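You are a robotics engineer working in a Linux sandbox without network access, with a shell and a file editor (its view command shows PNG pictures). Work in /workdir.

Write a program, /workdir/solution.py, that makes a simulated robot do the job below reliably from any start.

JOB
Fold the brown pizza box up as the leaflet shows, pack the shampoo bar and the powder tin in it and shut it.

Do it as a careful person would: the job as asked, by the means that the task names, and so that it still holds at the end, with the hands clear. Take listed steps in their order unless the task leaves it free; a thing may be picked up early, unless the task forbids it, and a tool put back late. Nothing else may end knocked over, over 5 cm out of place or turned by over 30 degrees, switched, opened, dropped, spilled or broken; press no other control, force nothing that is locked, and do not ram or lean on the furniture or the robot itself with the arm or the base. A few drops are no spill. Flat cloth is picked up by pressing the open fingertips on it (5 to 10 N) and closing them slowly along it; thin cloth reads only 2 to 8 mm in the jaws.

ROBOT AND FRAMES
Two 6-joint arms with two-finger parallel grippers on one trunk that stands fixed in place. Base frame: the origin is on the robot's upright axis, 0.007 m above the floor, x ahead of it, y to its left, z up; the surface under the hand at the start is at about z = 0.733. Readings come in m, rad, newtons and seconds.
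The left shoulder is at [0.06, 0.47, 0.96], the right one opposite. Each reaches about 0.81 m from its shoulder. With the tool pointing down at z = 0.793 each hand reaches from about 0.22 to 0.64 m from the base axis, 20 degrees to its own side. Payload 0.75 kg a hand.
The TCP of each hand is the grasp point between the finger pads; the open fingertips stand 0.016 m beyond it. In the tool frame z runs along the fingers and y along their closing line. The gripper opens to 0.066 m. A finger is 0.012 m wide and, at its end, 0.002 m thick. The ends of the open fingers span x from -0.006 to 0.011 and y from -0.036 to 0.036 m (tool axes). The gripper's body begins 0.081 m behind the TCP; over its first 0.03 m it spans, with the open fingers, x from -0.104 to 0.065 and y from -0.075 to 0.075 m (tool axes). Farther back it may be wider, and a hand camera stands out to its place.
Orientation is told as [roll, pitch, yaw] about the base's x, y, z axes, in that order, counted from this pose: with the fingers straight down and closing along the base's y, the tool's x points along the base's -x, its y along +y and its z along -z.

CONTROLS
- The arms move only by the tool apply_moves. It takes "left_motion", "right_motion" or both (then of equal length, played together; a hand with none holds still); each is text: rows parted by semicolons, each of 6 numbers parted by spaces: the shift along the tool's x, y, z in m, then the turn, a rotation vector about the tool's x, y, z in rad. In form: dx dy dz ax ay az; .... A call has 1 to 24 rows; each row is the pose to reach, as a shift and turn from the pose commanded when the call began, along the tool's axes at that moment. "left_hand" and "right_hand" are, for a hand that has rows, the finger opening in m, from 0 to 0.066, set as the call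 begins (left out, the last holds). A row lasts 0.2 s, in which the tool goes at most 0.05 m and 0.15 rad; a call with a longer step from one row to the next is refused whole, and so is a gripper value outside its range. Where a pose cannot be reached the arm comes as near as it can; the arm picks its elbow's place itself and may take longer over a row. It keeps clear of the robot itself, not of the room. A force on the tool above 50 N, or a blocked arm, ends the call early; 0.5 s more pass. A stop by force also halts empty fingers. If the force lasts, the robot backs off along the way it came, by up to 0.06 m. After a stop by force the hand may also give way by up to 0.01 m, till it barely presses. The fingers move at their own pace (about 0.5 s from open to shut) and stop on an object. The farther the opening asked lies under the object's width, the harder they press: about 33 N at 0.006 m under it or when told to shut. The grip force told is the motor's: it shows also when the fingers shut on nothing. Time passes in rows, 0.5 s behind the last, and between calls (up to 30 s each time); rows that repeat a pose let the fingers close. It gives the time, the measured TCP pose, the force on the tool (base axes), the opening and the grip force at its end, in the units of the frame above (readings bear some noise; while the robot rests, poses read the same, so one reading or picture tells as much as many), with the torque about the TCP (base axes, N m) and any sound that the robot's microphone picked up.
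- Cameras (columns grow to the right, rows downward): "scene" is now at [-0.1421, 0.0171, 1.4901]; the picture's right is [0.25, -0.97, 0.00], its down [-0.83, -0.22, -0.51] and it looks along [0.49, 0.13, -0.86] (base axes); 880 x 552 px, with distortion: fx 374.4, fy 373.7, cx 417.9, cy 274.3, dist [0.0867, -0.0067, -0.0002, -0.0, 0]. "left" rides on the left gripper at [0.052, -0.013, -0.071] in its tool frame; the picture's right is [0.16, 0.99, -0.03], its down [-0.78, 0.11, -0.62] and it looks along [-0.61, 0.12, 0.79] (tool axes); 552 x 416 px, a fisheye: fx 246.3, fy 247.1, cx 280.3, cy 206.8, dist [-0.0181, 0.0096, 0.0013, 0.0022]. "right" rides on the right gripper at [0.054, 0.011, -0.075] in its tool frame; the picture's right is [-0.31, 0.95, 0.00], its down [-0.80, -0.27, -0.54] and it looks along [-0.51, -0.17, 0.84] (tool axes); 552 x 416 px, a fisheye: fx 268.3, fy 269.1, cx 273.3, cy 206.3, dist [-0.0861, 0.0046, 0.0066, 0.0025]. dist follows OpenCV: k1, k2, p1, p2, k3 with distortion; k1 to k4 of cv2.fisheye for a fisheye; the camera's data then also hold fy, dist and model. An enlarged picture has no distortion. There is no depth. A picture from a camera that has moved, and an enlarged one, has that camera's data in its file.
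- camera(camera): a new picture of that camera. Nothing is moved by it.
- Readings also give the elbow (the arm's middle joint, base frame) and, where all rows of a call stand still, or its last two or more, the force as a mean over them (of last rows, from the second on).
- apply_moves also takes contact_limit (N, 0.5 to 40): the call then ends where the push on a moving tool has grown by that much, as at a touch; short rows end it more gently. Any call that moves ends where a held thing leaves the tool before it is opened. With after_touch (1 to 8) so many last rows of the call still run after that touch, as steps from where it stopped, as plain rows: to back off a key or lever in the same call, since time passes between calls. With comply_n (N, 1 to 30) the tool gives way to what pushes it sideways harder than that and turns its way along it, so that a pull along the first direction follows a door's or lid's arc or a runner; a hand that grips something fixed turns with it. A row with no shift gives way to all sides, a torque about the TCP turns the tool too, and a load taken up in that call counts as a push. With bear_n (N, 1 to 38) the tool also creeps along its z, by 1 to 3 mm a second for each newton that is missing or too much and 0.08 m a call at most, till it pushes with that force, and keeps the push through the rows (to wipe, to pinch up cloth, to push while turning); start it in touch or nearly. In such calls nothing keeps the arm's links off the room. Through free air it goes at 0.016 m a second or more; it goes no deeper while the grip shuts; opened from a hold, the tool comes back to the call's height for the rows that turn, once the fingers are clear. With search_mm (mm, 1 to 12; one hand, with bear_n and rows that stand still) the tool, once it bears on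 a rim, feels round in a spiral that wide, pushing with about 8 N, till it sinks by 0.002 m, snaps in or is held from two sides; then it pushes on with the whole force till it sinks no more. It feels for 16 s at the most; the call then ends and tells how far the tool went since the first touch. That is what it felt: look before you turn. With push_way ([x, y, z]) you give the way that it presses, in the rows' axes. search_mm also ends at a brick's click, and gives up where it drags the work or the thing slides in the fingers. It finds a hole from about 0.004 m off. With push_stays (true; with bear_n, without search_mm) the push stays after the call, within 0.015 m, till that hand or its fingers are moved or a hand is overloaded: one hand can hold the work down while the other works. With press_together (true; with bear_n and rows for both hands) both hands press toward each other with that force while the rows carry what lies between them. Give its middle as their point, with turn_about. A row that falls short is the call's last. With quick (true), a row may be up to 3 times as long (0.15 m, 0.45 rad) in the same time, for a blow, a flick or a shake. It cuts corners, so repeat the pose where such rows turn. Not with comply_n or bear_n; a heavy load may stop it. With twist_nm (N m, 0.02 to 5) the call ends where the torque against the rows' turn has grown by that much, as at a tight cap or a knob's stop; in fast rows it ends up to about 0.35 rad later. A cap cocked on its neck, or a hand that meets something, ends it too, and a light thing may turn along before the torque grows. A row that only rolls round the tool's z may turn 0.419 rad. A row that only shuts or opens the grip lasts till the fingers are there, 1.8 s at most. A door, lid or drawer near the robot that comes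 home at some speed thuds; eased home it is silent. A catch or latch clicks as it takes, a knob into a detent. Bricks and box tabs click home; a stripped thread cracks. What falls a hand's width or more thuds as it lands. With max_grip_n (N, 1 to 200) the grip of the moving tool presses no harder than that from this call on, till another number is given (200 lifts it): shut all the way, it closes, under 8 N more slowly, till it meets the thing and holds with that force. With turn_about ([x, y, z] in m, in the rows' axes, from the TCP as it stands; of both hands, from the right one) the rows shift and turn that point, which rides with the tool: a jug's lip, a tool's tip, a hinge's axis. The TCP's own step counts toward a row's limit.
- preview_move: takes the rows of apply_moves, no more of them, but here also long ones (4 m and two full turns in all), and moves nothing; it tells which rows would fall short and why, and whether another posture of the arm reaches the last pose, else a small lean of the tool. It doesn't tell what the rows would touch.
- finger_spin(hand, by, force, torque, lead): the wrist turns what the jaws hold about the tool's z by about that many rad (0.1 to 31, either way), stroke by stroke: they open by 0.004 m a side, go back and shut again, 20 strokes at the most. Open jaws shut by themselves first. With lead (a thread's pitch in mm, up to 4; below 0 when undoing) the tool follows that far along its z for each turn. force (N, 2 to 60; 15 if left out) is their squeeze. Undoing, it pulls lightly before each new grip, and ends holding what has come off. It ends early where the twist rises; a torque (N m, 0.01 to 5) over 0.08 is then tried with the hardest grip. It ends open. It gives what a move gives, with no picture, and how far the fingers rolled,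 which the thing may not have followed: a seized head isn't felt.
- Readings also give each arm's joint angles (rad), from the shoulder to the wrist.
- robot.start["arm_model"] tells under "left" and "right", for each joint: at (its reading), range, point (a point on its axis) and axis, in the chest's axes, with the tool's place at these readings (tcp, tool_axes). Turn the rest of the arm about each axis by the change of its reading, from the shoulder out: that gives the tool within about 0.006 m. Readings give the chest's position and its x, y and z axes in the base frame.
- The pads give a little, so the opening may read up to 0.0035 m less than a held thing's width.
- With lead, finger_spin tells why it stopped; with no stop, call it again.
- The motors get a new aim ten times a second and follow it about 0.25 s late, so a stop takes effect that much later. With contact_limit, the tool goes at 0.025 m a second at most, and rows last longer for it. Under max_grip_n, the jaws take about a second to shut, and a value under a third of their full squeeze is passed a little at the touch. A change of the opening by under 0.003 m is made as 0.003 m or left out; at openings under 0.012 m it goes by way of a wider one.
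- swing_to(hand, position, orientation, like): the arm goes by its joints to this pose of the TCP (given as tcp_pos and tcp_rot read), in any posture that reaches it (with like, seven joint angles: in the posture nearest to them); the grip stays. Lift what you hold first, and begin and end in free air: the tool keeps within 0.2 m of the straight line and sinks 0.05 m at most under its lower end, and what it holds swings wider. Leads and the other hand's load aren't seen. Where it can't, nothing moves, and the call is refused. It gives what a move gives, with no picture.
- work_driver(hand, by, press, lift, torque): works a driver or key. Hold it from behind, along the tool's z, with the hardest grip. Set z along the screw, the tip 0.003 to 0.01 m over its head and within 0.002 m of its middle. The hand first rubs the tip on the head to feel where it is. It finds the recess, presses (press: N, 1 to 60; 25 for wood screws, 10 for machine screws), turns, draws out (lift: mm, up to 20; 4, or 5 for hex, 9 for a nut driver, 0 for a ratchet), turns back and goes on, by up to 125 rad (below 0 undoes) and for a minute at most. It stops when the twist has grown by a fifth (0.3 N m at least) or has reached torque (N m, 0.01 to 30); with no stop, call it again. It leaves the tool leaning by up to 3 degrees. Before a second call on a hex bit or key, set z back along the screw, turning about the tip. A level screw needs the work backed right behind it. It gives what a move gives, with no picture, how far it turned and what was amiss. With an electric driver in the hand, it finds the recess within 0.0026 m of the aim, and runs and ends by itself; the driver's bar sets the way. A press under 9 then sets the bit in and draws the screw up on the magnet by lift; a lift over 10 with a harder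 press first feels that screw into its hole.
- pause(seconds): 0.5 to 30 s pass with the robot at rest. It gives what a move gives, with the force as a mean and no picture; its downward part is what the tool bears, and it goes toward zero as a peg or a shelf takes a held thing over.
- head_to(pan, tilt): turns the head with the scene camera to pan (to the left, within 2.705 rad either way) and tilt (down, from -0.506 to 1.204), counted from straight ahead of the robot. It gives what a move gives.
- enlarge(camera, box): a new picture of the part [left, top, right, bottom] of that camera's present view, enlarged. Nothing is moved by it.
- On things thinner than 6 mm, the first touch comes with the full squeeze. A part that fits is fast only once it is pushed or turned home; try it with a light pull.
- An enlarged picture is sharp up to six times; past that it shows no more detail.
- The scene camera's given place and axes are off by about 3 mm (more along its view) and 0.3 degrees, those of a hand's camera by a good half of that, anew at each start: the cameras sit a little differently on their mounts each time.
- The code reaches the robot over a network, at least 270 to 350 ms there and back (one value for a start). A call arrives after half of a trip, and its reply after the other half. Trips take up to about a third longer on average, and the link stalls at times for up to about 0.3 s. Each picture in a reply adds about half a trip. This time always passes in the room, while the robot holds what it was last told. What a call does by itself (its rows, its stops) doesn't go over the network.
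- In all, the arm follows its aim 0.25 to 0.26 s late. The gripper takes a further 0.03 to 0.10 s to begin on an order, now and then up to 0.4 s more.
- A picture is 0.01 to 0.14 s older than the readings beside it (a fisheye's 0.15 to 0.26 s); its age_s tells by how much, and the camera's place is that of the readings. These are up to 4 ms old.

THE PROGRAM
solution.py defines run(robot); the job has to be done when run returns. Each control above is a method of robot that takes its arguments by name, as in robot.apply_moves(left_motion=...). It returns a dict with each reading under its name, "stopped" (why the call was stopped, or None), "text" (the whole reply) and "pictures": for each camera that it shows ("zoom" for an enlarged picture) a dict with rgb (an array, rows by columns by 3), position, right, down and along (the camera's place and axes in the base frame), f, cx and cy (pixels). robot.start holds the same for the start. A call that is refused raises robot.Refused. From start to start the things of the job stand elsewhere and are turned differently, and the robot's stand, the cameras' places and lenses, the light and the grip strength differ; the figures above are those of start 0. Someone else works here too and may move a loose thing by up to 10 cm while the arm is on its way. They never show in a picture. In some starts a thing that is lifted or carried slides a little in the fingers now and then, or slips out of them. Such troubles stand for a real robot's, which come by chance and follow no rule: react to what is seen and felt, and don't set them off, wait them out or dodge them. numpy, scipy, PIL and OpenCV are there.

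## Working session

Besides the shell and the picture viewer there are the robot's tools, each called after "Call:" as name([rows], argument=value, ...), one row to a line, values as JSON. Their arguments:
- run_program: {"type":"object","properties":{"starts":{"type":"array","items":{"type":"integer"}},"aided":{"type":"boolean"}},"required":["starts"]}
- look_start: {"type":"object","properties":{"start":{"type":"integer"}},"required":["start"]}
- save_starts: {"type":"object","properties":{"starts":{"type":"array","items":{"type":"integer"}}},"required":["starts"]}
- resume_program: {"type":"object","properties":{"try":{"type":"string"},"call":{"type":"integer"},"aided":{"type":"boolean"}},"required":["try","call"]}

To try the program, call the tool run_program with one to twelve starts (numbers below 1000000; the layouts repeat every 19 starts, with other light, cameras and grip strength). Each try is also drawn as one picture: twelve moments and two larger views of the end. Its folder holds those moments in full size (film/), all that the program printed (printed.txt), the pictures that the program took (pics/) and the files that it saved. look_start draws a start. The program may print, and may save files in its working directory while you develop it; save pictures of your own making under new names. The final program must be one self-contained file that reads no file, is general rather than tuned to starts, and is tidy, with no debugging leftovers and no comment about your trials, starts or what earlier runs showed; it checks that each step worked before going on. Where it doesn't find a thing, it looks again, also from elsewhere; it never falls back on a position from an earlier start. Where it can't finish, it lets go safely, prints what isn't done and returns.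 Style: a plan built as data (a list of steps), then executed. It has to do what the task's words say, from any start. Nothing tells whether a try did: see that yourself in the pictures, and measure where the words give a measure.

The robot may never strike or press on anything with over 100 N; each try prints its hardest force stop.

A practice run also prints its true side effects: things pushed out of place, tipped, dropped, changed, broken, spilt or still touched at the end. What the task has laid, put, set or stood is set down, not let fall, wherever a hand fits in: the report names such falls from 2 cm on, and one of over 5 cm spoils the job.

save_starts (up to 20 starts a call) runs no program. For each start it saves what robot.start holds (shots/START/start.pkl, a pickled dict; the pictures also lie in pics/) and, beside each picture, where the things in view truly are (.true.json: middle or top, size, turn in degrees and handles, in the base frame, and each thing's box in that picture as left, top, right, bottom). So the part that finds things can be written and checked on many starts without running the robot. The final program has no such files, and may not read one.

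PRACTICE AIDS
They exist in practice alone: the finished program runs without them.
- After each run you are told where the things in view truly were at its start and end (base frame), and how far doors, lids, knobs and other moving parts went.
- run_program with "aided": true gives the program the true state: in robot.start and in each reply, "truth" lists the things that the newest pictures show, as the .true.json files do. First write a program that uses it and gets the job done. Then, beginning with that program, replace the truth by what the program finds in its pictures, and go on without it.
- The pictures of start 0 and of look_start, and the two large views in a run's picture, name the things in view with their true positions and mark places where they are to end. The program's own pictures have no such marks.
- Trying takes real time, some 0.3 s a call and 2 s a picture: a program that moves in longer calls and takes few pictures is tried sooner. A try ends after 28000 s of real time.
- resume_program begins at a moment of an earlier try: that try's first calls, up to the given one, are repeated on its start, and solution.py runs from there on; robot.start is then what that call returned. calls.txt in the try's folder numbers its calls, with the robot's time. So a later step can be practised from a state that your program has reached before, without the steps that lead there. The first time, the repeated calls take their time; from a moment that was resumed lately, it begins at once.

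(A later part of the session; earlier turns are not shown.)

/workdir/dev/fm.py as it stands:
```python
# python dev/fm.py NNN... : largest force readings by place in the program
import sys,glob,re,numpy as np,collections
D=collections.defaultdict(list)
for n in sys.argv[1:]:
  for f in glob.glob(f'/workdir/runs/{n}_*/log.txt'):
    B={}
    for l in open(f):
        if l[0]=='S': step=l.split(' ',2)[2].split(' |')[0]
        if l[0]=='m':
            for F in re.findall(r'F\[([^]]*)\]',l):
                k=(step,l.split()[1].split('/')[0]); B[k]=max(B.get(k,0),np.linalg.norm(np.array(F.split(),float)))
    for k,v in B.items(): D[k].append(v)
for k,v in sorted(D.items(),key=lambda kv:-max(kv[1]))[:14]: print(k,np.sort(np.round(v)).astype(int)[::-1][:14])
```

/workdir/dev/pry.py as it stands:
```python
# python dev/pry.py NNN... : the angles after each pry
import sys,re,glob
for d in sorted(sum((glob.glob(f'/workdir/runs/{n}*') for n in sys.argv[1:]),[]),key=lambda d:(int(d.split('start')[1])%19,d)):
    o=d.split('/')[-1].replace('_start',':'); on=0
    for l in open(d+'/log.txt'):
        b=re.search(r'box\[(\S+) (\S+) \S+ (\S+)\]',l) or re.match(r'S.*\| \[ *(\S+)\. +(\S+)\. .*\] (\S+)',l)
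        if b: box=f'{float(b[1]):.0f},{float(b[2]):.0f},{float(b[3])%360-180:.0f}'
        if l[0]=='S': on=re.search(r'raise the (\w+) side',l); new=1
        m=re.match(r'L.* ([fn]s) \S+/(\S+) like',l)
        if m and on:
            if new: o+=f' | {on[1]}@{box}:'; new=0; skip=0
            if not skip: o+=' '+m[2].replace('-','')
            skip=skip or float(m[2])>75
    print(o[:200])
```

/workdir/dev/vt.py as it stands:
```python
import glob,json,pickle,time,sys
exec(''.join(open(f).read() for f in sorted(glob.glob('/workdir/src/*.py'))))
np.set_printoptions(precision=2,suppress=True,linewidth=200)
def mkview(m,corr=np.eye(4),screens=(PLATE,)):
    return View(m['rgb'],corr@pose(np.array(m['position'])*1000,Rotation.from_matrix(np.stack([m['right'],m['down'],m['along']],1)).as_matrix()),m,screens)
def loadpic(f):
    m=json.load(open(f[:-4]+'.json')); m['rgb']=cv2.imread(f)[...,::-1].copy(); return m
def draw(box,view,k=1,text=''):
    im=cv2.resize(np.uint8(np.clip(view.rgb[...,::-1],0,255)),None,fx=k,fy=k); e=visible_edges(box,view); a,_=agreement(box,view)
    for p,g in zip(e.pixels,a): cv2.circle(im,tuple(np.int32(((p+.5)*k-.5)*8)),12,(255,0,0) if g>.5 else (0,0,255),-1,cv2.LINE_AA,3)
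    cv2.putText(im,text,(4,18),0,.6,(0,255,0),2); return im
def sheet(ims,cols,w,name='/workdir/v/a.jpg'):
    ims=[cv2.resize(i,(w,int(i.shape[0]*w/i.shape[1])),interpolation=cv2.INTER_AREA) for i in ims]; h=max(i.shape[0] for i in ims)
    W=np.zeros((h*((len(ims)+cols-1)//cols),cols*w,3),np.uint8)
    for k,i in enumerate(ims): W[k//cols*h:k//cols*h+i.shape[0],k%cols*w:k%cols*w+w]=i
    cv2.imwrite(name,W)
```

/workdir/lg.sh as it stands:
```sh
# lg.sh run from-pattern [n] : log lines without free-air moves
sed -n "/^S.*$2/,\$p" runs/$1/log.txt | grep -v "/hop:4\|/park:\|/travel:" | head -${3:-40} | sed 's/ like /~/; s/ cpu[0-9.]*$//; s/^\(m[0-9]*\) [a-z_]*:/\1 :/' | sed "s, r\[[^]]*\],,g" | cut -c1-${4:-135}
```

```bash
cd /workdir && sh lg.sh 077_start11 "crease the near wing" 40 150; cat src/30_box.py
```

```text
S453 t899 crease the near wing | [381. -69. 750.] -177.0 top=94 fs=90 ns=90 ffe=90 nfe=90 fbe=85 nbe=85 fw=90 roll=90 bw=31 nwi=59 flap=-1
L454 pic94 err[1.2 3.9 0.8] ~0.91
m455 :14/behind_lid:8 r [-85.2 -273.4 146.6] e[1.7 0.5 1.8] w65.9 F[4 -2 -3]
m456 :14/behind_lid:9 r [-86.5 -273.5 144.1] e[0.4 0.4 -0.7] w65.9 F[-4 0 2]
L457 pic95 err[1.1 4.  0.8] ~0.91
m458 :17 r [-88.2 -186.5 88 ] e[-1.3 -1.2 -0.4] w65.9 F[-4 -1 4]
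m459 :18 r [-85.6 -171.4 106.8] e[1.3 0.8 4.2] w50.0 F[-4 0 -2]
m460 :19 r [-85.2 -171.4 106.8] e[1.7 0.8 4.1] w38.4 F[0 -2 0] nwi=49 box[384 -67 750 -175]
m461 :22/sweep:1 r [-88.4 -150.4 121.7] e[-1.4 -44.2 -15.8] w29.4 F[-2 0 -1] nbe=87 STOP stopped in row 5 (right hand): the held thing left the tool; 
m462 :22/sweep:1 l [1.6 63.8 48.5] e[1.6 0.3 -2.5] w65.7 F[3 -4 18] box[387 -65 750 -173]
m463 :22/sweep:1 r [-88.9 -109.6 135 ] e[-2 -3.3 -2.5] w29.4 F[-4 -5 -1] lid=3 nwi=56
m464 :23/sweep:1 r [-59.7 -119.2 131.6] e[-1.1 -2.1 -2.2] w29.6 F[-6 -5 0] nwi=69
m465 :24/sweep:1 r [-76.2 -171.3 104.7] e[-0.4 -0.9 -0.1] w29.4 F[2 1 3] lid=0 nwi=59
m466 :25 r [-76.6 -171.2 105 ] e[-0.8 -0.8 0.2] w65.9 F[1 2 4]
m467 :26 r [-75 -266.4 163.3] e[0.8 -0.6 -0.1] w65.9 F[-1 0 -5] fbe=86
L468 pic96 err[0.2 3.8 0.4] nwi 58/59~0.86
L469 pic97 err[0.2 3.8 0.4] ~0.87
m470 :14/behind_lid:8 r [-88.4 -254.7 169.2] e[-0.9 0.4 1.5] w65.9 F[5 -2 -2]
m471 :14/behind_lid:9 r [-89.5 -253.4 166.4] e[-2 1.7 -1.3] w65.9 F[-5 0 0]
L472 pic98 err[0.2 3.9 0.5] ~0.87
m473 :17 r [-87.8 -176.2 100.2] e[-0.3 -2.1 -0.8] w65.9 F[0 -1 2]
m474 :18 r [-86.2 -161.1 115.8] e[1.3 -1.9 2.2] w50.0 F[-1 -1 -5]
m475 :19 r [-85.9 -160.7 116.5] e[1.6 -1.4 3 ] w38.4 F[0 -1 0] nwi=49 box[390 -62 750 -171]
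m476 :22/sweep:1 r [-87.7 -128.3 133.1] e[-0.2 -20.5 -4.1] w29.6 F[0 0 0] lid=2 STOP stopped in row 5 (right hand): the held thing left the tool; the 
m477 :22/sweep:1 l [-2.4 63.3 42.3] e[0.4 4 -8.7] w65.9 F[2 -1 17] box[403 -45 750 -170]
m478 :22/sweep:1 r [-88.8 -109.9 135.6] e[-1.3 -2.1 -1.6] w29.6 F[-3 -5 0] nwi=57
m479 :23/sweep:1 r [-59.2 -119 133.1] e[-0.6 -0.7 -0.5] w29.6 F[-6 -3 -1] lid=0
m480 :24/sweep:1 r [-77 -158.2 115.6] e[-1.2 -1.2 -0 ] w29.6 F[1 2 4] nbe=85
m481 :25 r [-77.5 -158.1 115.7] e[-1.7 -1.1 0.1] w65.5 F[0 1 4]
m482 :26 r [-77.1 -246.5 186.2] e[-1.3 -1.7 1 ] w65.5 F[0 1 -5]
L483 pic99 err[0.1 4.3 0.8] nwi 58/58~0.89
L484 pic100 err[-0.   4.4  0.8] ~0.90
m485 <lambda>:0/slide_box:4 l [-19.4 44 50.8] e[-1.8 0.9 -0.2] w65.9 F[0 1 -4]
m486 <lambda>:0/slide_box:4 l [-20.3 44.1 79.4] e[-2.7 1.1 -0.6] w65.9 F[0 0 -5]
m487 <lambda>:0/slide_box:4 l [-20.1 44.4 229 ] e[-2.5 1.4 -1 ] w65.9 F[0 0 -4]
m488 <lambda>:0/slide_box:4 l [-3.3 552.7 273 ] e[-3.3 0.3 -0.3] w65.9 F[-3 0 -3] bw=34
m489 <lambda>:0/slide_box:4 r [-111.9 -258.3 230.6] e[-3.6 -2 0.6] w65.5 F[-1 1 -4]
m490 <lambda>:0/slide_box:4 r [-189.5 -428.7 270.9] e[-2.3 1.3 -2.5] w65.5 F[-5 0 -2]
L491 pic101 err[0.3 3.9 0.7] ~0.89
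L493 pic103 err[0.3 4.1 0.8] ~0.89
# ------------------------------------------------------------------------------------- the box
# The box's own axes start on the table under the middle of its base: x goes to the far side and
# y to the front wall. Outlines are those of the flat blank and begin with the panel's crease.

Panel = namedtuple('Panel', 'parent crease outline')
CARD = 3.0
HALF_WIDTH, HALF_LENGTH, WALL = 81.5, 76.6, 48.0
EAR_CREASE, ROLL_CREASE, FRONT_EDGE, LID_CREASE, FLAP_CREASE = 73.3, 131.4, 177.5, -124.6, -267.7
SIDES, ENDS = {'far': 1, 'near': -1}, {'front': 1, 'back': -1}


def blank_panels():
    def strip(parent, crease, start, end, half, end_half):
        return Panel(parent, crease,
                     np.array([(-half, start), (half, start), (end_half, end), (-end_half, end)]))

    panels = {
        'base': strip(None, None, -HALF_LENGTH, HALF_LENGTH, HALF_WIDTH, HALF_WIDTH),
        'front wall': strip('base', 'front wall', HALF_LENGTH, HALF_LENGTH + WALL, 82.3, 82.3),
        'wall top': strip('front wall', 'roll', HALF_LENGTH + WALL, ROLL_CREASE, 78.5, 78.5),
        'inner wall': strip('wall top', 'roll', ROLL_CREASE, FRONT_EDGE, 78.5, 76),
        'back wall': strip('base', 'back wall', -HALF_LENGTH, LID_CREASE, HALF_WIDTH, HALF_WIDTH),
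        'lid': strip('back wall', 'lid', LID_CREASE, FLAP_CREASE, 77, 77),
        'flap': strip('lid', 'flap', FLAP_CREASE, -306.8, 72.5, 61)}
    for side, sign in SIDES.items():
        for name, parent, outline in (
                ('side', 'base', [(81.5, -73.3), (81.5, 73.3), (129.6, 73.3), (129.6, -73.3)]),
                ('front ear', f'{side} side',
                 [(84.4, 73.3), (127.7, 73.3), (127.7, 112.5), (117.8, 132.9), (84.4, 132.9)]),
                ('back ear', f'{side} side',
                 [(84.4, -73.3), (127.7, -73.3), (127.7, -108), (118, -128.7), (84.4, -128.7)]),
                ('wing', 'lid', [(77, -260.5), (77, -130.5), (88, -133), (97, -140), (105.5, -151),
                                 (117.3, -174), (117.3, -245)])):
            name = f'{side} {name}'
            panels[name] = Panel(parent, name, np.array(outline) * (sign, 1))
    return panels


def outward_normals(outline):
    normals = unit(np.roll(outline, -1, axis=0) - outline) @ [[0, -1], [1, 0]]
    return normals * np.sign(normals[0] @ (outline[0] - outline.mean(axis=0)))


def half_planes(outline):
    normals = outward_normals(outline)
    return np.resize(np.c_[normals, np.sum(normals * outline, axis=1)], (7, 3)).T


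def within_panels(flat):
    """For each panel, which of its row of points (x, y of the flat blank) lie on it."""
    return (flat @ BOUNDS[:, :2] < BOUNDS[:, 2:]).all(axis=2)


def edge_samples(spacing=7):
    """Points along all outlines: each one's panel, place and outward normal."""
    rows = []
    for index, (_, _, outline) in enumerate(PANELS.values()):
        for start, end, normal in zip(outline, np.roll(outline, -1, 0), outward_normals(outline)):
            count = max(1, int(np.linalg.norm(end - start) / spacing))
            rows += [(index, *(start + (end - start) * (k + 0.5) / count), 0, *normal, 0)
                     for k in range(count)]
    rows = np.array(rows)
    return rows[:, 0].astype(int), rows[:, 1:4], rows[:, 4:]


PANELS = blank_panels()
CREASES = {name: (np.r_[outline[0], 0], np.cross(Z, np.r_[outward_normals(outline)[0], 0]))
           for name, (_, _, outline) in PANELS.items()}
BOUNDS = np.array([half_planes(panel.outline) for panel in PANELS.values()])
EDGE_PANEL, EDGE_POINT, EDGE_NORMAL = edge_samples()
EDGE_IS_CUT = ~within_panels((EDGE_POINT + EDGE_NORMAL)[None, :, :2]).any(axis=0)


class Box:
    """Where the box stands and how far each of its creases is folded."""

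    def __init__(self, place, angles=None):
        self.place = place
        self.angles = angles or {panel.crease: 0.0 for panel in PANELS.values()}

    def at(self, point, axes=np.eye(3)):
        return self.place @ pose(point, axes)

    def way(self, vector):
        return self.place[:3, :3] @ vector

    def folded(self, angles):
        return Box(self.place, {**self.angles, **angles})

    def moved(self, place):
        return Box(place, self.angles)

    def frames(self):
        """For each panel, the pose that takes its flat outline to the middle of its card."""
        frames = {}
        for name, panel in PANELS.items():
            point, axis = CREASES[name]
            parent = frames[panel.parent] if panel.parent else self.at(CARD / 2 * Z)
            frames[name] = parent @ swung(point, axis * self.angles[panel.crease])
        return frames

    def stack(self):
        return np.array(list(self.frames().values()))

    def edge_points(self, chosen, flat):
        frames = self.stack()[EDGE_PANEL[chosen]]
        return np.einsum('nij,...nj->...ni', frames[:, :3, :3], flat) + frames[:, :3, 3]

    def outline(self):
        return self.edge_points(slice(None), EDGE_POINT)

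    def first_hit(self, eye, points):
        """What share of the way to each point the line of sight goes before it meets card."""
        frames = self.stack()
        local = (np.r_[[eye], points] - frames[:, None, :3, 3]) @ frames[:, :3, :3]
        start, way = local[:, :1], local[:, 1:] - local[:, :1]
        share = (np.sign(start[..., 2]) * CARD / 2 - start[..., 2]) / (way[..., 2] + 1e-9)
        met = within_panels((start + share[..., None] * way)[..., :2]) & (share > 0)
        return np.where(met, share, np.inf).min(axis=0)
```

```bash
cd /workdir && sh lg.sh 077_start15 "crease the far side" 75 170 | grep -v "slide_box\|pry" ; sh lg.sh 077_start15 "crease the near side" 32 190; cat src/50_job.py
```

```text
S138 t295 crease the far side | [ 361. -115.  733.] 161.0 top=0 fs=70
L141 pic35 err[-5.4  4.9  0.3] ~0.96
L143 pic37 err[-5.4  4.9  0.3] ~0.96
L146 pic38 err[-5.4  4.9  0.3] ~0.95
L152 pic39 err[-5.6  6.2  0.3] ~0.96
m154 :12/hop:5 r [81.9 1.3 70.4] e[0.4 1.3 0.4] w65.9 F[-8 -6 0]
L155 pic40 err[-5.6  6.1  0.3] ~0.96
m156 :14 r [81.8 0.3 16.9] e[0.3 0.3 2.9] w65.9 F[2 1 1]
m157 :15 r [79.8 -0.3 6.8] e[3.3 -0.3 2.1] w65.9 F[2 1 2]
m158 :16 r [78.4 -1.1 4.9] e[1.9 -1.1 0.2] w65.1 F[7 3 17]
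m159 :19/bend:5 r [70.3 -1 5.2] e[0.1 0 -0.1] w47.0 F[8 5 9] fs=78
m160 :19/bend:5 r [68.6 -1.2 10 ] e[-0.5 -0.1 -0.2] w46.6 F[9 6 9] fs=89
m161 :19/bend:5 r [65.9 -1.4 15.9] e[-0.5 -0.3 -0.3] w46.6 F[3 3 12] fs=100
m162 :19/bend:5 r [61.3 -1.5 19 ] e[-0.2 -0.4 -1.3] w43.3 F[-3 -7 27] fs=111
m163 :19/bend:5 r [58.9 -1.5 15.8] e[0.2 -0.5 -1.4] w33.7 F[0 -2 26] fs=123 box[402 -191 733 -178]
m164 :19/bend:5 r [56.4 -1.3 12.8] e[0.7 -0.3 -1.2] w25.9 F[1 -1 27] fs=134 fbe=-1
m165 :19/bend:5 r [57.1 -1 13.9] e[3.4 0 2 ] w23.7 F[1 1 0] fs=138 ffe=-9 fbe=-9 box[404 -190 735 -178] STOP stopped in row 3 (right hand): the held thing left the tool; 
m166 :19/bend:5 l [-68.4 692.8 285.1] e[-1 2.7 -2.1] w65.9 F[-1 2 -4] fs=140 ffe=-14 fbe=-14
m167 :19/bend:5 r [54.8 -1.2 11.6] e[1.1 -0.2 -0.2] w21.8 F[-1 0 2] fs=142 ffe=-19 fbe=-19 box[402 -190 733 -179] STOP stopped in row 2 (right hand): the held thing left 
m168 :19/bend:5 l [-68.2 692.6 285.3] e[-0.8 2.6 -2 ] w65.9 F[-3 1 -3]
m169 :19/bend:5 r [54.6 -1.2 11.2] e[0.9 -0.1 -0.7] w21.1 F[7 0 21]
m170 :21/bend:5 r [54.4 -1.7 13.1] e[-0.7 -0.6 -0.2] w25.5 F[2 0 6] fs=135 ffe=-10 fbe=-10 box[400 -191 733 -179]
m171 :21/bend:5 r [56.6 -1.6 16.1] e[-1.5 -0.5 -0.5] w34.0 F[0 -2 7] fs=123
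m172 :21/bend:5 r [60.1 -1.7 19.5] e[-2.1 -0.6 -0.6] w44.0 F[0 -1 6] fs=110
m173 :21/bend:5 r [65.3 -0.9 12.6] e[-3.1 0.1 -0.4] w46.2 F[-5 -3 15] fs=96
m174 :21/bend:5 r [67.3 -0.9 5.4] e[-2.9 0.2 0.1] w46.6 F[-4 -3 16] fs=82
m175 :22 r [74.5 -2.6 6.2] e[-0.9 -1.6 -1.8] w59.9 F[-7 -5 2] box[398 -191 733 -179]
m176 :23 r [83 -2.2 76.7] e[-2.4 -1.1 -3.3] w59.9 F[-2 -1 -4]
L177 pic41 err[-5.2  6.1  0.7] ffe -10/-10 fbe -10/-10 fs 79/82~0.97
S177 t356 raise the near side | [ 398. -191.  733.] -179.0 top=0 fs=82 ffe=-10 fbe=-10
L178 pic42 err[-5.2  6.1  0.7] ~0.97
L179 pic43 err[-5.2  6.1  0.7] ~0.97
m181 :3/hop:5 r [-108 1.6 59.5] e[-2.5 1.6 -0.5] w65.9 F[-3 -5 2]
L182 pic44 err[-5.1  6.1  0.7] ns -0/0~0.97
L195 pic45 err[-5.6  6.1  0.9] ns 17/17~0.96
L208 pic46 err[-5.4  5.4  0.8] ns 28/29~0.95
S236 t461 crease the near side | [ 427. -185.  733.] -179.0 top=0 fs=81 ns=62 ffe=-10 fbe=-9
L237 pic50 err[-5.9  5.7  0. ] ~0.94
m238 <lambda>:0/slide_box:4 r [-91 -8.6 229.3] e[0.3 -4 -0.7] w43.7 F[0 0 -4]
m239 <lambda>:0/slide_box:4 r [-132 -316.3 283.5] e[-5.2 0.2 -3.8] w43.7 F[-4 1 -5]
L240 pic51 err[-5.8  5.7 -0. ] ~0.96
L242 pic53 err[-5.8  5.7 -0. ] ~0.96
m243 <lambda>:0/slide_box:9 r [83 -36.9 64.4] e[-5.5 -1.9 -3.6] w50.0 F[-9 -5 1]
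m244 <lambda>:0/slide_box:9 r [87 -34.4 68.3] e[-1.5 0.6 0.3] w50.0 F[-8 -6 0]
L245 pic54 err[-5.8  5.7 -0. ] ~0.96
m246 <lambda>:0/slide_box:9 r [89.1 -33.6 14.6] e[0.6 1.4 1.6] w50.0 F[1 1 2]
m247 <lambda>:0/slide_box:9 r [85.1 -34.6 14.4] e[3.6 0.4 1.4] w1.9 F[11 5 0] fs=90 box[430 -186 733 -179]
m248 <lambda>:0/slide_box:9 r [59.7 -35.2 14.4] e[4.3 0.1 1.4] w1.9 F[10 5 1] box[404 -190 733 -178]
m249 <lambda>:0/slide_box:10 r [83.3 -34.4 13.3] e[1.8 0.6 0.3] w43.7 F[4 2 -3] fs=82
m250 <lambda>:0/slide_box:10 r [82.8 -34.3 78.3] e[1.3 0.7 -1.7] w43.7 F[0 0 -4]
L251 pic55 err[-5.3  6.1  0.8] ~0.95
m253 :12/hop:5 r [-79.5 -2.7 69.4] e[2 -2.7 -0.6] w65.9 F[-3 -6 1]
L254 pic56 err[-5.1  6.2  0.8] ~0.95
m255 :14 r [-80.2 1.9 14.7] e[1.3 1.9 0.7] w65.9 F[2 0 2]
m256 :15 r [-75.4 0.3 5.9] e[1.1 0.3 1.2] w65.9 F[-5 -3 2]
m257 :16 r [-74.1 1.4 5.2] e[2.3 1.4 0.5] w65.1 F[2 3 18]
m258 :19/bend:5 r [-70.2 1.1 5.4] e[-4.3 -0.3 0.2] w46.2 F[-11 -8 28] ns=78
m259 :19/bend:5 r [-68.7 1.1 10.3] e[-3.8 -0.4 0.1] w45.1 F[-13 -10 30] ns=90
m260 :19/bend:5 r [-65 1.4 15.7] e[-2.8 0 -0.5] w43.7 F[-18 -14 35] ns=102
m261 :19/bend:5 r [-56.2 3.6 19 ] e[1 2.2 -1.2] w40.3 F[-17 -14 35] ns=117
m262 :19/bend:5 r [-54.1 3.9 17.7] e[0.3 2.5 0.5] w35.5 F[2 2 6] ns=123 STOP stopped in row 3 (right hand): the force on the tool passed its limit at 50 N (the reading
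m263 :19/ease_off:2 r [-53.3 4.3 30 ] e[0.9 0.4 -1.8] w36.6 F[9 6 -5] box[406 -188 746 -178]
m264 :19/open_wide:1 r [-53.4 4.2 30.2] e[0.7 0.3 -1.6] w65.5 F[6 4 -3] ns=68 box[416 -188 737 -178]
m265 :19/draw_back:1 r [-18.6 1.4 86.7] e[-0.8 -2.1 -4.5] w65.5 F[-8 -4 1] box[450 -190 803 -178]
m266 :19/rise:1 r [-18.9 0.5 196.4] e[-1 -3 -3.6] w65.5 F[-1 1 -4] box[449 -191 915 -178]
m267 :19/unwind:8 r [-116.7 -310.5 286.1] e[-3.3 -1.6 -1.2] w65.9 F[5 -1 1] bw=-9 lid=-6 box[297 -560 1055 88]
m268 :19/settle:4 r [-118 -309.9 280.9] e[-4.6 -1 -6.4] w65.9 F[-5 0 -4] box[297 -560 1050 90]
m269 :19/unwind:8 l [-63.9 692 285.6] e[-0.1 2.1 -1.7] w65.9 F[1 1 -2]
# ---------------------------------------------------------------------- looking and calibrating

BENCH = np.array([420, -50, 742.])
HEAD_POSES = ((0, 0.95), (-0.4, 0.85), (0.4, 0.85))
GOOD_LIKENESS, FINE_LIKENESS = 0.6, 0.87
OVER_WALLS = 80
KEPT_BEND = 0.62
ARM_PLAY = np.repeat([0.5, 0.12], 3)

Sighting = namedtuple('Sighting', 'arm joints hand scale')


class Job:
    """The robot and what is known of the work."""

    def __init__(self, robot):
        self.link = Link(robot)
        self.arms = self.left, self.right = self.link.left, self.link.right
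        self.head_poses = itertools.cycle(HEAD_POSES)
        self.scene_fix, self.calibrated = np.eye(4), False
        self.box = self.overview = self.clutter = self.stand = self.goal = None
        self.bends, self.goods, self.picks = {}, {}, []

    def level(self, height):
        return self.box.place[2, 3] + height

    def lifted(self, place, height=OVER_WALLS):
        return shifted(place, max(0, self.level(height) - place[2, 3]) * Z)

    def expect(self, angles):
        self.box = self.box.folded(angles)

    def overbend(self, crease, usual):
        """How far to bend a crease so that it rests upright, going by how it sprang back before."""
        if crease in self.bends and self.box.angles[crease] > 70:
            usual = self.bends[crease] + (90 - self.box.angles[crease]) / KEPT_BEND
        self.bends[crease] = min(usual, 174)
        return self.bends[crease]

    def view(self, picture, fix):
        axes = np.stack([picture[key] for key in ('right', 'down', 'along')], axis=1)
        place = pose(np.array(picture['position']) * 1000, Rotation.from_matrix(axes).as_matrix())
        screens = [PLATE, *self.left.screens(), *self.right.screens()]
        return View(picture['rgb'], fix @ place, picture, screens)

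    def picture(self, camera):
        return self.link.call('camera', camera=camera)['pictures'][camera]

    def hand_view(self, arm):
        hand = shifted(arm.tip, arm.drop * Z) @ arm.mount
        return self.view(self.picture(arm.name), hand @ inverse(arm.reading))

    def survey(self):
        self.overview = self.view(self.picture('scene'), self.scene_fix)
        return self.overview

    def turn_head(self):
        pan, tilt = next(self.head_poses)
        self.link.call('head_to', pan=pan, tilt=tilt)
        self.survey()

    def close_up(self, points, margin=14):
        """An enlarged picture of the scene that takes in the given points."""
        pixels, size = self.overview.project(points), self.overview.size
        low, high = pixels.min(axis=0) - margin, pixels.max(axis=0) + margin
        half = np.clip(max((high - low) / size), 1 / 6, 1) * size / 2
        middle = np.clip((low + high) / 2, half, size - half)
        frame = [int(edge) for edge in (*(middle - half), *(middle + half))]
        reply = self.link.call('enlarge', camera='scene', box=frame)
        return self.view(reply['pictures']['zoom'], self.scene_fix)

    def close_up_around(self, middle, reach):
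        return self.close_up(middle + np.r_[reach, 0] * [(-1, -1, 0), (-1, 1, 0), (1, 0, 0)], 4)

    def box_view(self):
        return self.close_up(self.box.outline())

    def seek(self, turns):
        """Finds the box roughly, wherever on the bench it is."""
        middle = np.r_[BENCH[:2], self.box.place[2, 3]]
        plan = self.survey().from_above(middle, (400, 800), 4)
        box = searched(self.box, plan, turns)
        self.box = fitted(searched(box, plan, (-2, 0, 2)), self.overview, reaches=(5, 3, 2))

    def look(self, ranges=None):
        """Measures where the box stands, and the given creases within their ranges of angles."""
        ranges, freedoms = ranges or {}, SLIDING if self.calibrated else LEVEL
        wall, lid = self.box.angles['back wall'], self.box.angles['lid']
        if wall > 0:
            ranges = {'back wall': (wall - 20, min(wall + 15, 90)), 'lid': (lid - 4, lid + 4), **ranges}
        for _ in range(3):
            view = self.box_view()
            box = fitted(self.box, view, freedoms)
            for _ in range(2):
                for crease, limits in ranges.items():
                    box = scanned(box, view, crease, *limits)
                box = fitted(box, view, freedoms, list(ranges), (6, 3))
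                if likeness(box, view) > FINE_LIKENESS:
                    break
            if likeness(box, view) > GOOD_LIKENESS:
                self.box = box
                return box
            self.seek(range(-48, 49, 4))
        raise Trouble('the box is not to be made out')


def find_blank(job):
    job.turn_head()
    for arm in job.arms:
        arm.settle()
        arm.park()
    job.box = Box(pose(BENCH))
    job.seek(range(-180, 180, 4))
    job.look()


def certainty(blank, view, hand):
    """A matrix that scales an error of the hand's pose by how surely its camera would show it."""
    edges = visible_edges(blank, view)
    points = carry(inverse(hand), blank.edge_points(edges.chosen, edges.flat))
    slopes = edges.weights * np.array([
        np.sum((view.project(carry(hand @ nudge(step), points)) - edges.pixels) * edges.normals, 1)
        for step in np.eye(6)])
    doubt = np.linalg.inv(slopes @ slopes.T + 1e-4 * np.eye(6)) + np.diag(ARM_PLAY ** 2)
    return np.linalg.cholesky(np.linalg.inv(doubt)).T


def viewpoints(job, arm, count=8):
    """Poses from which the hand's camera sees the blank well, in very different postures."""
    camera = job.view(job.link.robot.start['pictures'][arm.name], inverse(arm.first_reading))
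    choices = []
    for x, y, height, forward, outward, spin in np.random.default_rng(0).uniform(
            (320, -330, 70, -25, -5, -160), (410, 150, 190, 10, 45, 160), (1000, 6)):
        place = pose((x, y, job.box.place[2, 3] + height),
                     upright(forward, -arm.sense * outward, spin))
        joints = arm.joints_for(place)
        if arm.leeway(place) > 0.25 and joints[4] * np.cos(joints[3]) > 0.3 and len(choices) < 300:
            view = camera.moved(place @ camera.place, [PLATE, (place, hand_blocks(WIDE_OPEN))])
            choices.append((np.linalg.det(certainty(job.box, view, place)), joints))
    if len(choices) < 4 * count:
        raise Trouble(f'the {arm.name} hand has no good view of the blank')
    choices.sort(key=lambda choice: -choice[0])
    postures = np.array([joints for _, joints in choices[:len(choices) // 4]])
    chosen = [postures[0]]
    while len(chosen) < count:
        apart = np.linalg.norm((postures[:, None] - chosen) * (2, 2, 2, 2, 2, 1), axis=2)
        chosen.append(postures[apart.min(axis=1).argmax()])
    return [arm.pose_at(joints) for joints in sorted(chosen, key=lambda joints: joints[5])]


def solve_offsets(job, sightings, blank):
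    """Fits the arms' joint offsets, their cameras' mounts and the blank's pose to the sightings.

    Returns the blank's pose and by how many standard errors each sighting disagrees.
    """
    spread = np.r_[np.tile(np.repeat([0.02, 0.05, 1.5, 0.2], 3), 2), 15, 15, 10, 1]

    def adopt(numbers):
        numbers = numbers * spread
        for arm, own in zip(job.arms, numbers[:24].reshape(2, 12)):
            arm.offsets, arm.mount = own[:6], nudge(own[6:])
        return blank @ pose(numbers[24:27], turn(numbers[27] * Z))

    def misses(numbers):
        place = adopt(numbers)
        return np.concatenate([
            scale @ difference(place @ hand, arm.pose_at(joints + arm.offsets) @ arm.mount)
            for arm, joints, hand, scale in sightings] + [numbers])

    result = least_squares(misses, np.zeros(28), loss='soft_l1', f_scale=2, max_nfev=20)
    return adopt(result.x), np.sqrt(np.mean(result.fun[:-28].reshape(-1, 6) ** 2, axis=1))


def calibrate(job):
    """Uses the flat blank as a target to bring both arms and the scene camera into agreement."""
    before = blank = job.look()
    sightings, misses = [], [np.inf]
    for arm in (job.right, job.left):
        for place in viewpoints(job, arm):
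            arm.travel(place, grip=WIDE_OPEN)
            arm.settle()
            view, hand = job.hand_view(arm), arm.tip @ arm.mount
            guesses = blank, searched(blank, view, (-4, 0, 4), FLOATING)
            seen = max((fitted(guess, view, FLOATING, (), (24, 16, 10, 6, 3, 2))
                        for guess in guesses), key=lambda box: support(box, view))
            if support(seen, view) > 20 and likeness(seen, view) > GOOD_LIKENESS:
                sightings.append(Sighting(arm, arm.joints_for(arm.reading),
                                          inverse(seen.place) @ hand, certainty(seen, view, hand)))
                found, misses = solve_offsets(job, sightings, before.place)
                blank = blank.moved(found)
        arm.park()
    view = job.box_view()
    drift = np.abs(difference(before.place, fitted(before, view).place)).max()
    fewest = min(sum(sighting.arm is arm for sighting in sightings) for arm in job.arms)
    job.calibrated = drift < 1 and fewest >= 5 and np.median(misses) < 3
    if job.calibrated:
        apparent = fitted(before, view, FLOATING, (), (8, 4, 3, 2))
        job.scene_fix = blank.place @ inverse(apparent.place) @ job.scene_fix
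        job.box = blank
        job.survey()
```

```bash
cd /workdir && sh lg.sh 077_start8 "raise the near side" 62 150; python dev/pry.py 077; python dev/fm.py 077 | cut -c1-200
```

```text
S175 t361 raise the near side | [ 389. -193.  743.] -176.0 top=0 fs=81 ffe=-10 fbe=-10
L176 pic44 err[-1.7  3.9 -0.3] ~0.97
L177 pic45 err[-1.7  3.9 -0.3] ~0.96
m179 :3/hop:5 r [-103.9 1.7 60 ] e[1.6 1.7 0 ] w65.5 F[-3 -5 0]
L180 pic46 err[-1.6  3.9 -0.3] ns -0/0~0.96
m181 :6/pry:11 r [-108.2 -94.4 12.2] e[-1.2 -2.4 1.3] w58.5 F[1 1 3]
m182 :6/pry:13 r [-108.4 -94.6 12 ] e[-1.4 -2.6 1 ] w58.5 F[2 2 1]
m183 :6/pry:14 r [-108.5 -95.2 4.2] e[-1.5 -3.2 2.2] w58.5 F[0 0 3]
m184 :6/pry:15 r [-111.3 -95.9 1.4] e[-4.3 -3.9 -0.6] w58.7 F[0 1 6] box[388 -193 745 -176]
m185 :6/pry:18 r [-112.2 -96.7 0.6] e[-5.7 -4.7 -1.7] w35.1 F[-1 0 1] nbe=-3 box[378 -194 745 -176]
m186 :6/pry:21 r [-119.7 -104.8 -4 ] e[-11.9 -8.1 -6.4] w35.1 F[0 2 3] box[367 -199 749 -174]
m187 :6/pry:22 r [-119.9 -104.9 -4.1] e[-12.2 -8.2 -6.5] w35.1 F[0 0 3]
m188 :6/pry:26 r [-102.6 -98.9 5.4] e[0.7 -2.2 -9.4] w31.5 F[-13 -6 23] nbe=0 box[384 -205 771 179]
m189 :6/pry:28 r [-102.6 -98.1 7.3] e[0.8 -1.3 -4.2] w34.2 F[5 2 -3] box[390 -203 762 179]
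m190 :6/pry:32 r [-108 -98.9 14.5] e[-1.8 -2.1 1.1] w38.2 F[5 2 -4] box[387 -200 743 -179]
m191 :6/pry:33 r [-109 -98.3 23.2] e[-2.7 -1.6 1.8] w38.2 F[6 2 -4]
m192 :6/pry:34 r [-111.6 -97.8 57.9] e[-0.9 -1.1 2.9] w59.2 F[4 3 -3]
L193 pic47 err[-1.4  3.5 -0.2] ns -0/0~0.97
m194 :6/pry:11 r [-109.4 -93.3 12.2] e[-2.5 -1.3 1.5] w59.2 F[1 0 3]
m195 :6/pry:13 r [-109.4 -93.3 12.2] e[-2.5 -1.3 1.5] w59.2 F[2 -1 2]
m196 :6/pry:14 r [-110.3 -93.9 3.2] e[-3.4 -1.9 1.5] w59.2 F[1 0 3]
m197 :6/pry:15 r [-112.4 -96 0.7] e[-5.4 -4 -1 ] w59.2 F[1 1 4] box[384 -202 747 -178]
m198 :6/pry:18 r [-113.3 -96.6 0.4] e[-6.8 -4.6 -1.6] w41.9 F[0 0 2] box[378 -203 743 -178]
m199 :6/pry:21 r [-121.7 -103.7 -3.6] e[-9.4 -7.1 -5.7] w42.0 F[2 1 3] ns=4 box[369 -210 748 -178]
m200 :6/pry:22 r [-122.1 -104.2 -3.7] e[-9.9 -7.6 -5.8] w41.4 F[3 3 2]
m201 :6/pry:26 r [-107.7 -94.7 6.5] e[-1 2 -10.3] w41.3 F[-12 -4 20] ns=56 bw=-4 lid=2 box[384 -215 773 173]
m202 :6/pry:28 r [-106.8 -98.2 10.6] e[1.8 -1.5 -3.6] w41.4 F[6 2 -4] ns=41 lid=6 box[389 -218 769 175]
m203 :6/pry:32 r [-110.1 -97.7 16 ] e[0.2 -1 0.7] w45.4 F[4 2 -4] ns=28 nbe=5 lid=2 box[389 -214 746 176]
m204 :6/pry:33 r [-110.8 -96.9 23.7] e[-0.4 -0.3 0.3] w45.4 F[5 2 -6] box[388 -214 748 176]
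m205 :6/pry:34 r [-113.4 -97.4 57.2] e[-1.6 -0.8 2.2] w59.4 F[4 2 -3] ns=24 nbe=-3 box[382 -205 773 -179]
m212 :19/ease_off:2 r [-127.8 -89.9 59.4] e[-3.3 -2.5 1.4] w59.4 F[0 -2 -5] lid=0 box[379 -206 774 -178]
m213 :19/open_wide:1 r [-127.8 -90.1 60 ] e[-3.4 -2.7 2 ] w65.9 F[0 -1 -6] bw=-3 box[382 -206 774 -178]
m214 :19/draw_back:1 r [-127.3 -88.1 134.3] e[-2.8 -0.7 1.3] w65.9 F[-1 -1 -4] nbe=-13 box[355 -203 815 -175]
m215 :19/rise:1 r [-128.8 -88.7 201 ] e[-4.3 -1.3 1 ] w65.9 F[0 0 -4] ns=26 ffe=-6 nbe=-2 bw=1 box[313 -219 770 178]
m216 :19/unwind:8 r [-115.1 -295.4 275.7] e[-3.7 -3.7 -2.6] w65.9 F[-6 1 -3] box[-135 -379 36 48] HEARD thud, thud
m217 :19/settle:4 r [-115.9 -293.4 275.8] e[-4.6 -1.7 -2.5] w65.9 F[-5 -1 -3]
m218 :19/settle:4 l [-53.4 708.4 276.5] e[0.3 1.8 -1.8] w65.9 F[-5 0 -4]
m225 :19/settle:4 r [-664.3 -946.5 278.3] e[0.4 0.3 0 ] w65.9 F[-4 -1 -3]
m226 :19/settle:4 l [-96.6 -124 278 ] e[-1.1 0.7 -0.3] w65.9 F[-6 1 -4]
m233 :19/settle:4 r [-628.2 -975.7 277.8] e[1.3 0.2 -0.5] w65.9 F[-5 -1 -3]
m234 :19/settle:4 l [-90.2 -134 277.4] e[0.4 -0.5 -0.8] w65.9 F[-4 1 -4]
m241 :19/settle:4 r [-645.8 -964.2 278.8] e[0.6 1 0.5] w65.9 F[-5 -1 -3]
m242 :19/settle:4 l [-95.9 -133.4 278.7] e[-2.2 -1.7 0.4] w65.9 F[-4 2 -4]
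m243 :25/_run_code:23 r [-646 -965.7 278 ] e[0.4 -0.5 -0.3] w65.9 F[-5 0 -3]
m244 :25/_run_code:23 l [-93.2 -131.4 279.8] e[0.6 0.4 1.5] w65.9 F[-3 2 -3]
S244 t479 end | [-135. -379.   36.] 48.0 top=-0 fs=80 ns=26 ffe=-6 fbe=-10 nbe=-2 fw=-1 bw=1 fwi=2 cpu 48
077:1 | far@339,-315,-28: 0 16 29 37 91 | near@385,-304,-15: 0 16 29 36 90
077:2 | far@364,-74,-19: 0 16 28 37 88 | near@388,-187,2: 1 10 21 30 48 89
077:3 | far@338,-251,-11: 0 5 17 30 38 90 | near@373,-325,7: 1 16 26 34 88
077:4 | far@344,-149,-5: 0 16 29 38 88 | near@386,-181,2: 1 16 26 34 89
077:6 | far@396,-104,-24: 0 17 29 38 90 | near@391,-184,2: 0 18 31 38 88
077:7 | far@335,-117,14: 0 0 0 10 21 31 43 90 | near@375,-170,-11: 0 16 12 8 8 8 7 7 7 7 7 18 26 33 40 88
077:8 | far@394,-213,25: 0 18 28 36 88 | near@389,-193,4: 0 0
077:9 | far@399,-80,-25: 0 16 28 36 90 | near@394,-185,1: 0 19 31 43 88
077:11 | far@347,-200,8: 0 16 28 46 88 | near@377,-214,7: 0 16 27 50 89
077:12 | far@368,-208,-13: 0 16 28 36 91 | near@390,-200,3: 0 20 32 42 89
077:15 | far@373,-119,-18: 0 4 18 30 89 | near@398,-191,1: 0 17 29 48 88
077:16 | far@370,-132,-6: 0 17 28 37 87 | near@386,-187,2: 1 15 27 35 88
('crease the near side', 'crease_side:19') [45 45 42 40 39 39 37 35 35 34 32]
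('raise the near side', 'raise_side:6') [44 44 43 43 43 40 40 40 38 37 34 27]
('raise the far side', 'raise_side:6') [37 33 33 31 31 31 30 30 29 29 27 27]
('crease the far side', 'crease_side:19') [35 30 29 29 29 29 28 28 27 27 26 25]
('roll and lock the front wall', 'lock_front:30') [34 31 31 30 25 24 22 22 20 20]
('roll and lock the front wall', 'lock_front:22') [28 24 23 22 20 17 16 14 13 13]
('roll and lock the front wall', 'lock_front:34') [27 27 24 22 22 21 20 19 17 17]
('roll and lock the front wall', 'lock_front:24') [27 22 21 20 19 17 17 17 14 13]
('shut the lid', 'press_lid:4') [27  9  7  6  5]
('crease the near side', 'crease_side:16') [25 20 20 19 19 18 18 18 16 16 15]
('raise the far side', 'raise_side:13') [25 17 12 11 11  9  8  8  7  6  5  1]
('shut the lid', 'tuck_flap:34') [24 11 11 11 10  7]
('fold the far wing', 'fold_lid_panel:11') [24 24 22 21 21 20 19 18]
('crease the far wing', 'crease_wing:19') [24  7  4  3  3  3  2  1]
```

```bash
cd /workdir && cat dev/lk.py | head -30; ls runs/077_start8/pics | sed -n 55,100p | tr '\n' ' '; cat src/40_vision.py
```

```text
# python dev/lk.py run cols width pic... : pictures with the fitted box drawn in (suffix t: true angles, c: clutter)
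exec(open('/workdir/dev/vt.py').read())
def allviews(run): return pickle.load(open(f'/workdir/runs/{run}/views.pkl','rb'))
def getview(run,n):
    A=allviews(run); V=A[n]; f=sorted(glob.glob(f'/workdir/runs/{run}/pics/*.png'),key=lambda g:int(g.split('/')[-1].split('_')[0]))[n-1-max(A)]
    return mkview(loadpic(f),V[0],V[1]),V
if __name__=='__main__':
    ims=[]
    for n in sys.argv[4:]:
        run=sys.argv[1]
        if ':' in n: s,n=n.split(':'); run=run.split('_')[0]+'_start'+s
        v,V=getview(run,int(n.strip('tc'))); b=Box(*(V[3] if len(V)>3 else V[2]))
        if 't' in n: b=b.folded(V[5])
        ims.append(draw(b,v,1,f'{run} {n} {likeness(b,v):.2f}'))
        if 'c' in n:
            class J: box=b; close_up_around=lambda s,*a,**k:v; level=lambda s,h:b.place[2,3]
            c=clutter(J())
            for u in v.project(np.c_[c,np.full(len(c),b.place[2,3])]): cv2.circle(ims[-1],tuple(np.int32(u)),1,(0,0,255),-1)
    sheet(ims,int(sys.argv[2]),int(sys.argv[3]))
090_zoom.json 090_zoom.png 100_zoom.json 100_zoom.png 101_scene.json 101_scene.png 102_zoom.json 102_zoom.png 103_zoom.json 103_zoom.png 104_zoom.json 104_zoom.png 108_zoom.json 108_zoom.png 123_zoom.json 123_zoom.png 138_zoom.json 138_zoom.png 153_zoom.json 153_zoom.png 161_zoom.json 161_zoom.png 168_zoom.json 168_zoom.png 171_zoom.json 171_zoom.png 172_zoom.json 172_zoom.png 173_zoom.json 173_zoom.png 178_zoom.json 178_zoom.png 184_zoom.json 184_zoom.png 188_zoom.json 188_zoom.png 209_zoom.json 209_zoom.png 210_zoom.json 210_zoom.png 211_zoom.json 211_zoom.png 215_zoom.json 215_zoom.png 229_zoom.json 229_zoom.png # ------------------------------------------------------------------------------ seeing the box

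PLATE = (np.eye(4), np.array([[(-400, -700, 700)], [(179, 700, 834)]], float))
EDGE_BLEED = 0.55
SLIDING, LEVEL, FLOATING = (0, 1, 5), (0, 1, 2, 5), (0, 1, 2, 3, 4, 5)

Edges = namedtuple('Edges', 'chosen flat pixels normals weights cuts')


def sample(image, pixels):
    return map_coordinates(image, [pixels[..., 1], pixels[..., 0]], order=1, mode='nearest')


def blurred(image, sigma):
    return cv2.GaussianBlur(image, (0, 0), sigma)


class View:
    """A picture with its camera's pose and lens, and the robot's blocks that stand in its way."""

    def __init__(self, rgb, place, lens, screens=()):
        self.rgb, self.place, self.lens, self.screens = np.float32(rgb), place, lens, screens
        self.eye, self.size = place[:3, 3], np.array(rgb.shape[1::-1])
        flute = np.ones((1 + 2 * int(lens['f'] / 650),) * 2)
        red, _, blue = cv2.split(blurred(cv2.morphologyEx(self.rgb, cv2.MORPH_OPEN, flute), 0.7))
        cast = np.percentile((red / (blue + 1))[red >= 0.5 * np.percentile(red, 90)], 25)
        self.brown = (red - cast * blue) / (blurred(cv2.dilate(red, np.ones((13, 13))), 4) + 25)
        lit = np.float32(red > 0.45 * np.percentile(red, 90))
        self.card = np.clip(4 * self.brown / np.percentile(self.brown, 92) - 2, -lit, 1)

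    def moved(self, place, screens):
        """The same camera at another place, to tell what it would have in sight."""
        other = copy.copy(self)
        other.place, other.eye, other.screens = place, place[:3, 3], screens
        return other

    def project(self, points):
        x, y, z = np.moveaxis(carry(inverse(self.place), points), -1, 0)
        radius, k = np.hypot(x, y) + 1e-9, self.lens.get('dist', (0, 0))
        if self.lens.get('model') == 'fisheye':
            slant = np.arctan2(radius, z)
        else:
            slant, k = radius / np.maximum(z, 1), k[:2]
        scale = slant * np.polyval([*k[::-1], 1], slant ** 2) / radius
        return np.stack([self.lens['cx'] + self.lens['f'] * scale * x,
                         self.lens['cy'] + self.lens.get('fy', self.lens['f']) * scale * y], -1)

    def onto_level(self, points, height):
        """Where the lines of sight through some points meet a level plane."""
        rays = points - self.eye
        return self.eye + rays * (height - self.eye[2]) / rays[..., 2:]

    def shows(self, points):
        """Which points lie within the picture and not behind the robot."""
        pixels = self.project(points)
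        seen = ((pixels > 5) & (pixels < self.size - 6)).all(axis=1)
        if self.lens.get('model') == 'fisheye':
            seen &= np.linalg.norm(pixels - self.size / 2, axis=1) < 0.48 * self.size[0]
        for place, corners in self.screens:
            eye = carry(inverse(place), self.eye)
            shares = (corners - eye)[:, None] / (carry(inverse(place), points) - eye + 1e-9)[:, None]
            enter, leave = shares.min(axis=0).max(axis=2), shares.max(axis=0).min(axis=2)
            seen &= ~((0 < enter) & (enter < np.minimum(leave, 1))).any(axis=1)
        return seen

    def from_above(self, centre, reach, grain):
        """The same sight as a map of a level plane, with x down its rows and y along them."""
        counts = np.int32(np.array(reach) / grain)
        grid = np.mgrid[-counts[0]:counts[0] + 1, -counts[1]:counts[1] + 1, :1][..., 0]
        pixels = np.float32(self.project(centre + grain * np.moveaxis(grid, 0, -1)))
        drop = self.eye - centre
        smooth = blurred(self.rgb, 0.35 * grain * self.lens['f'] / np.linalg.norm(drop))
        rgb = cv2.remap(smooth, pixels, None, cv2.INTER_LINEAR, borderMode=cv2.BORDER_REPLICATE)
        row, column = counts + drop[:2] / grain
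        lens = {'f': drop[2] / grain, 'cx': column, 'cy': row}
        return View(rgb, pose(self.eye, np.stack([Y, X, -Z], axis=1)), lens, self.screens)


def visible_edges(box, view):
    """The outline points at which a brown face ends against a dark cut or the background.

    Where a cut shows against other card, `cuts` tells how many pixels wide it is.
    """
    frames = box.stack()
    eyes = np.einsum('pji,pj->pi', frames[:, :3, :3], view.eye - frames[:, :3, 3])
    sight = unit(eyes[EDGE_PANEL] - EDGE_POINT)
    flat = EDGE_POINT + np.sign(sight) * Z * CARD / 2
    points = box.edge_points(slice(None), np.array([
        flat, flat + 1.5 * EDGE_NORMAL, flat + np.cross(Z, EDGE_NORMAL), flat * (1, 1, -1)]))
    in_front, behind = box.first_hit(view.eye, np.vstack(points[:2])).reshape(2, -1)
    cut_shows = EDGE_IS_CUT & (np.sum(sight * EDGE_NORMAL, axis=1) > 0.25)
    chosen = np.flatnonzero((cut_shows | np.isinf(behind)) & (in_front > 0.998)
                            & (np.abs(sight[:, 2]) > 0.08))
    chosen = chosen[view.shows(points[0, chosen])]
    pixels, beyond, along, across = view.project(points[:, chosen])
    normals = unit(along - pixels) @ [[0, 1], [-1, 0]]
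    outward = np.where(cut_shows[chosen, None], across, beyond) - pixels
    widths = np.sum(outward * normals, axis=1)
    slant = np.sum(sight * np.cross(Z, EDGE_NORMAL), axis=1)[chosen]
    return Edges(chosen, flat[chosen], pixels, normals * np.sign(widths[:, None]),
                 np.sqrt(1 - slant ** 2), np.abs(widths) * np.isfinite(behind[chosen]))


def brown_drop(view, edges, offsets, span=1.2):
    """How much the brown falls off outward, at some offsets (pixels) from each edge point."""
    normals = edges.normals[:, None]
    pixels = (edges.pixels[:, None] + np.asarray(offsets)[:, None] * normals
              + np.multiply.outer((-3, -1, 1, 3), normals @ [[0, 1], [-1, 0]]))
    inside, outside = sample(view.brown, np.array([pixels - span * normals, pixels + span * normals]))
    return np.mean(inside - outside, axis=0)


def agreement(box, view):
    """How well the picture bears out each visible edge point (0 to 1), and those points.

    A face in shade hardly stands out from its cut, but the card beyond the cut does.
    """
    edges = visible_edges(box, view)
    beyond = edges._replace(pixels=edges.pixels + edges.cuts[:, None] * edges.normals,
                            normals=-edges.normals * (edges.cuts[:, None] > 0))
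    drops = np.hstack([brown_drop(view, side, (-1, 0, 1), span=2) for side in (edges, beyond)])
    return np.clip(drops.max(axis=1) / np.where(edges.cuts > 0, 0.065, 0.1), 0, 1), edges


def support(box, view, par=0.4):
    agree, edges = agreement(box, view)
    return (agree - np.where(edges.cuts > 0, 0.45, par)) @ edges.weights


def cover(box, view):
    """By what area the card outweighs the background within the box's silhouette."""
    inside = np.zeros(view.card.shape, np.uint8)
    for frame, (_, _, outline) in zip(box.stack(), PANELS.values()):
        corners = np.vstack([np.insert(outline, 2, z, axis=1) for z in (-CARD / 2, CARD / 2)])
        cv2.fillPoly(inside, [cv2.convexHull(np.int32(view.project(carry(frame, corners)) + 0.5))], 1)
    grain = np.linalg.norm(box.place[:3, 3] - view.eye) / view.lens['f']
    return view.card[inside > 0].sum() * grain ** 2


def likeness(box, view):
    agree, edges = agreement(box, view)
    return agree @ edges.weights / (edges.weights.sum() + 3)


def pulled(box, view, edges, targets, freedoms, creases, slack):
    """The box, changed so that its edges pass through the target pixels."""
    def changed(numbers):
        motion = np.zeros(6)
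        motion[list(freedoms)] = numbers[:len(freedoms)]
        angles = {name: box.angles[name] + by for name, by in zip(creases, numbers[len(freedoms):])}
        return box.moved(box.place @ nudge(motion)).folded(angles)

    def misses(numbers):
        pixels = view.project(changed(numbers).edge_points(edges.chosen, edges.flat))
        return np.r_[np.sum((pixels - targets) * edges.normals, axis=1) * edges.weights,
                     0.03 * numbers]

    start = np.zeros(len(freedoms) + len(creases))
    return changed(least_squares(misses, start, loss='cauchy', f_scale=slack, max_nfev=15).x)


def fitted(box, view, freedoms=SLIDING, creases=(), reaches=(20, 12, 6, 3)):
    """Draws the box onto the nearby edges of a picture, in rounds of shrinking reach (pixels)."""
    for reach in reaches:
        edges = visible_edges(box, view)
        offsets = np.linspace(-reach, reach, 49)
        drop = brown_drop(view, edges, offsets) * (1 - 0.3 * (offsets / max(reach, 12)) ** 2)
        best = offsets[drop.argmax(axis=1)]
        found = (drop.max(axis=1) > 0.035) & (np.abs(best) < reach)
        edges = Edges(*(part[found] for part in edges))
        targets = edges.pixels + (best[found, None] + EDGE_BLEED) * edges.normals
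        box = pulled(box, view, edges, targets, freedoms, creases, reach / 5)
    return box


def searched(box, view, turns, freedoms=SLIDING):
    """Looks for the box all over a picture, turned by each of some angles."""
    slope = -np.dstack(np.gradient(blurred(view.brown, 2))[::-1])
    slope /= np.linalg.norm(slope, axis=2, keepdims=True) + 0.015
    margin = view.size // 2
    slope = np.pad(slope, [(margin[1],) * 2, (margin[0],) * 2, (0, 0)])
    trials = []
    for angle in turns:
        turned = box.moved(box.at((0, 0, 0), turn(angle * Z)))
        edges = visible_edges(turned, view)
        stencil = np.zeros((*view.brown.shape, 2), np.float32)
        stencil[tuple(np.int32(edges.pixels.round()).T[::-1])] = edges.normals
        _, score, _, spot = cv2.minMaxLoc(cv2.matchTemplate(slope, stencil, cv2.TM_CCORR))
        trials.append((score, turned, edges, spot - margin))
    _, turned, edges, shift = max(trials, key=lambda trial: trial[0])
    return pulled(turned, view, edges, edges.pixels + shift, freedoms, (), 1000)


def scanned(box, view, crease, low, high):
    """The box with one crease at the angle, within limits, that suits the picture best."""
    def merit(trial):
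        surprise = min(abs(trial.angles[crease] - box.angles[crease]), 40)
        return support(trial, view, 0.7) + cover(trial, view) / 25 - surprise / 20

    angles = np.arange(low, high + 1, 1 if crease in ('back wall', 'lid', 'roll') else 2)
    return max(box, *(box.folded({crease: angle}) for angle in angles), key=merit)
```

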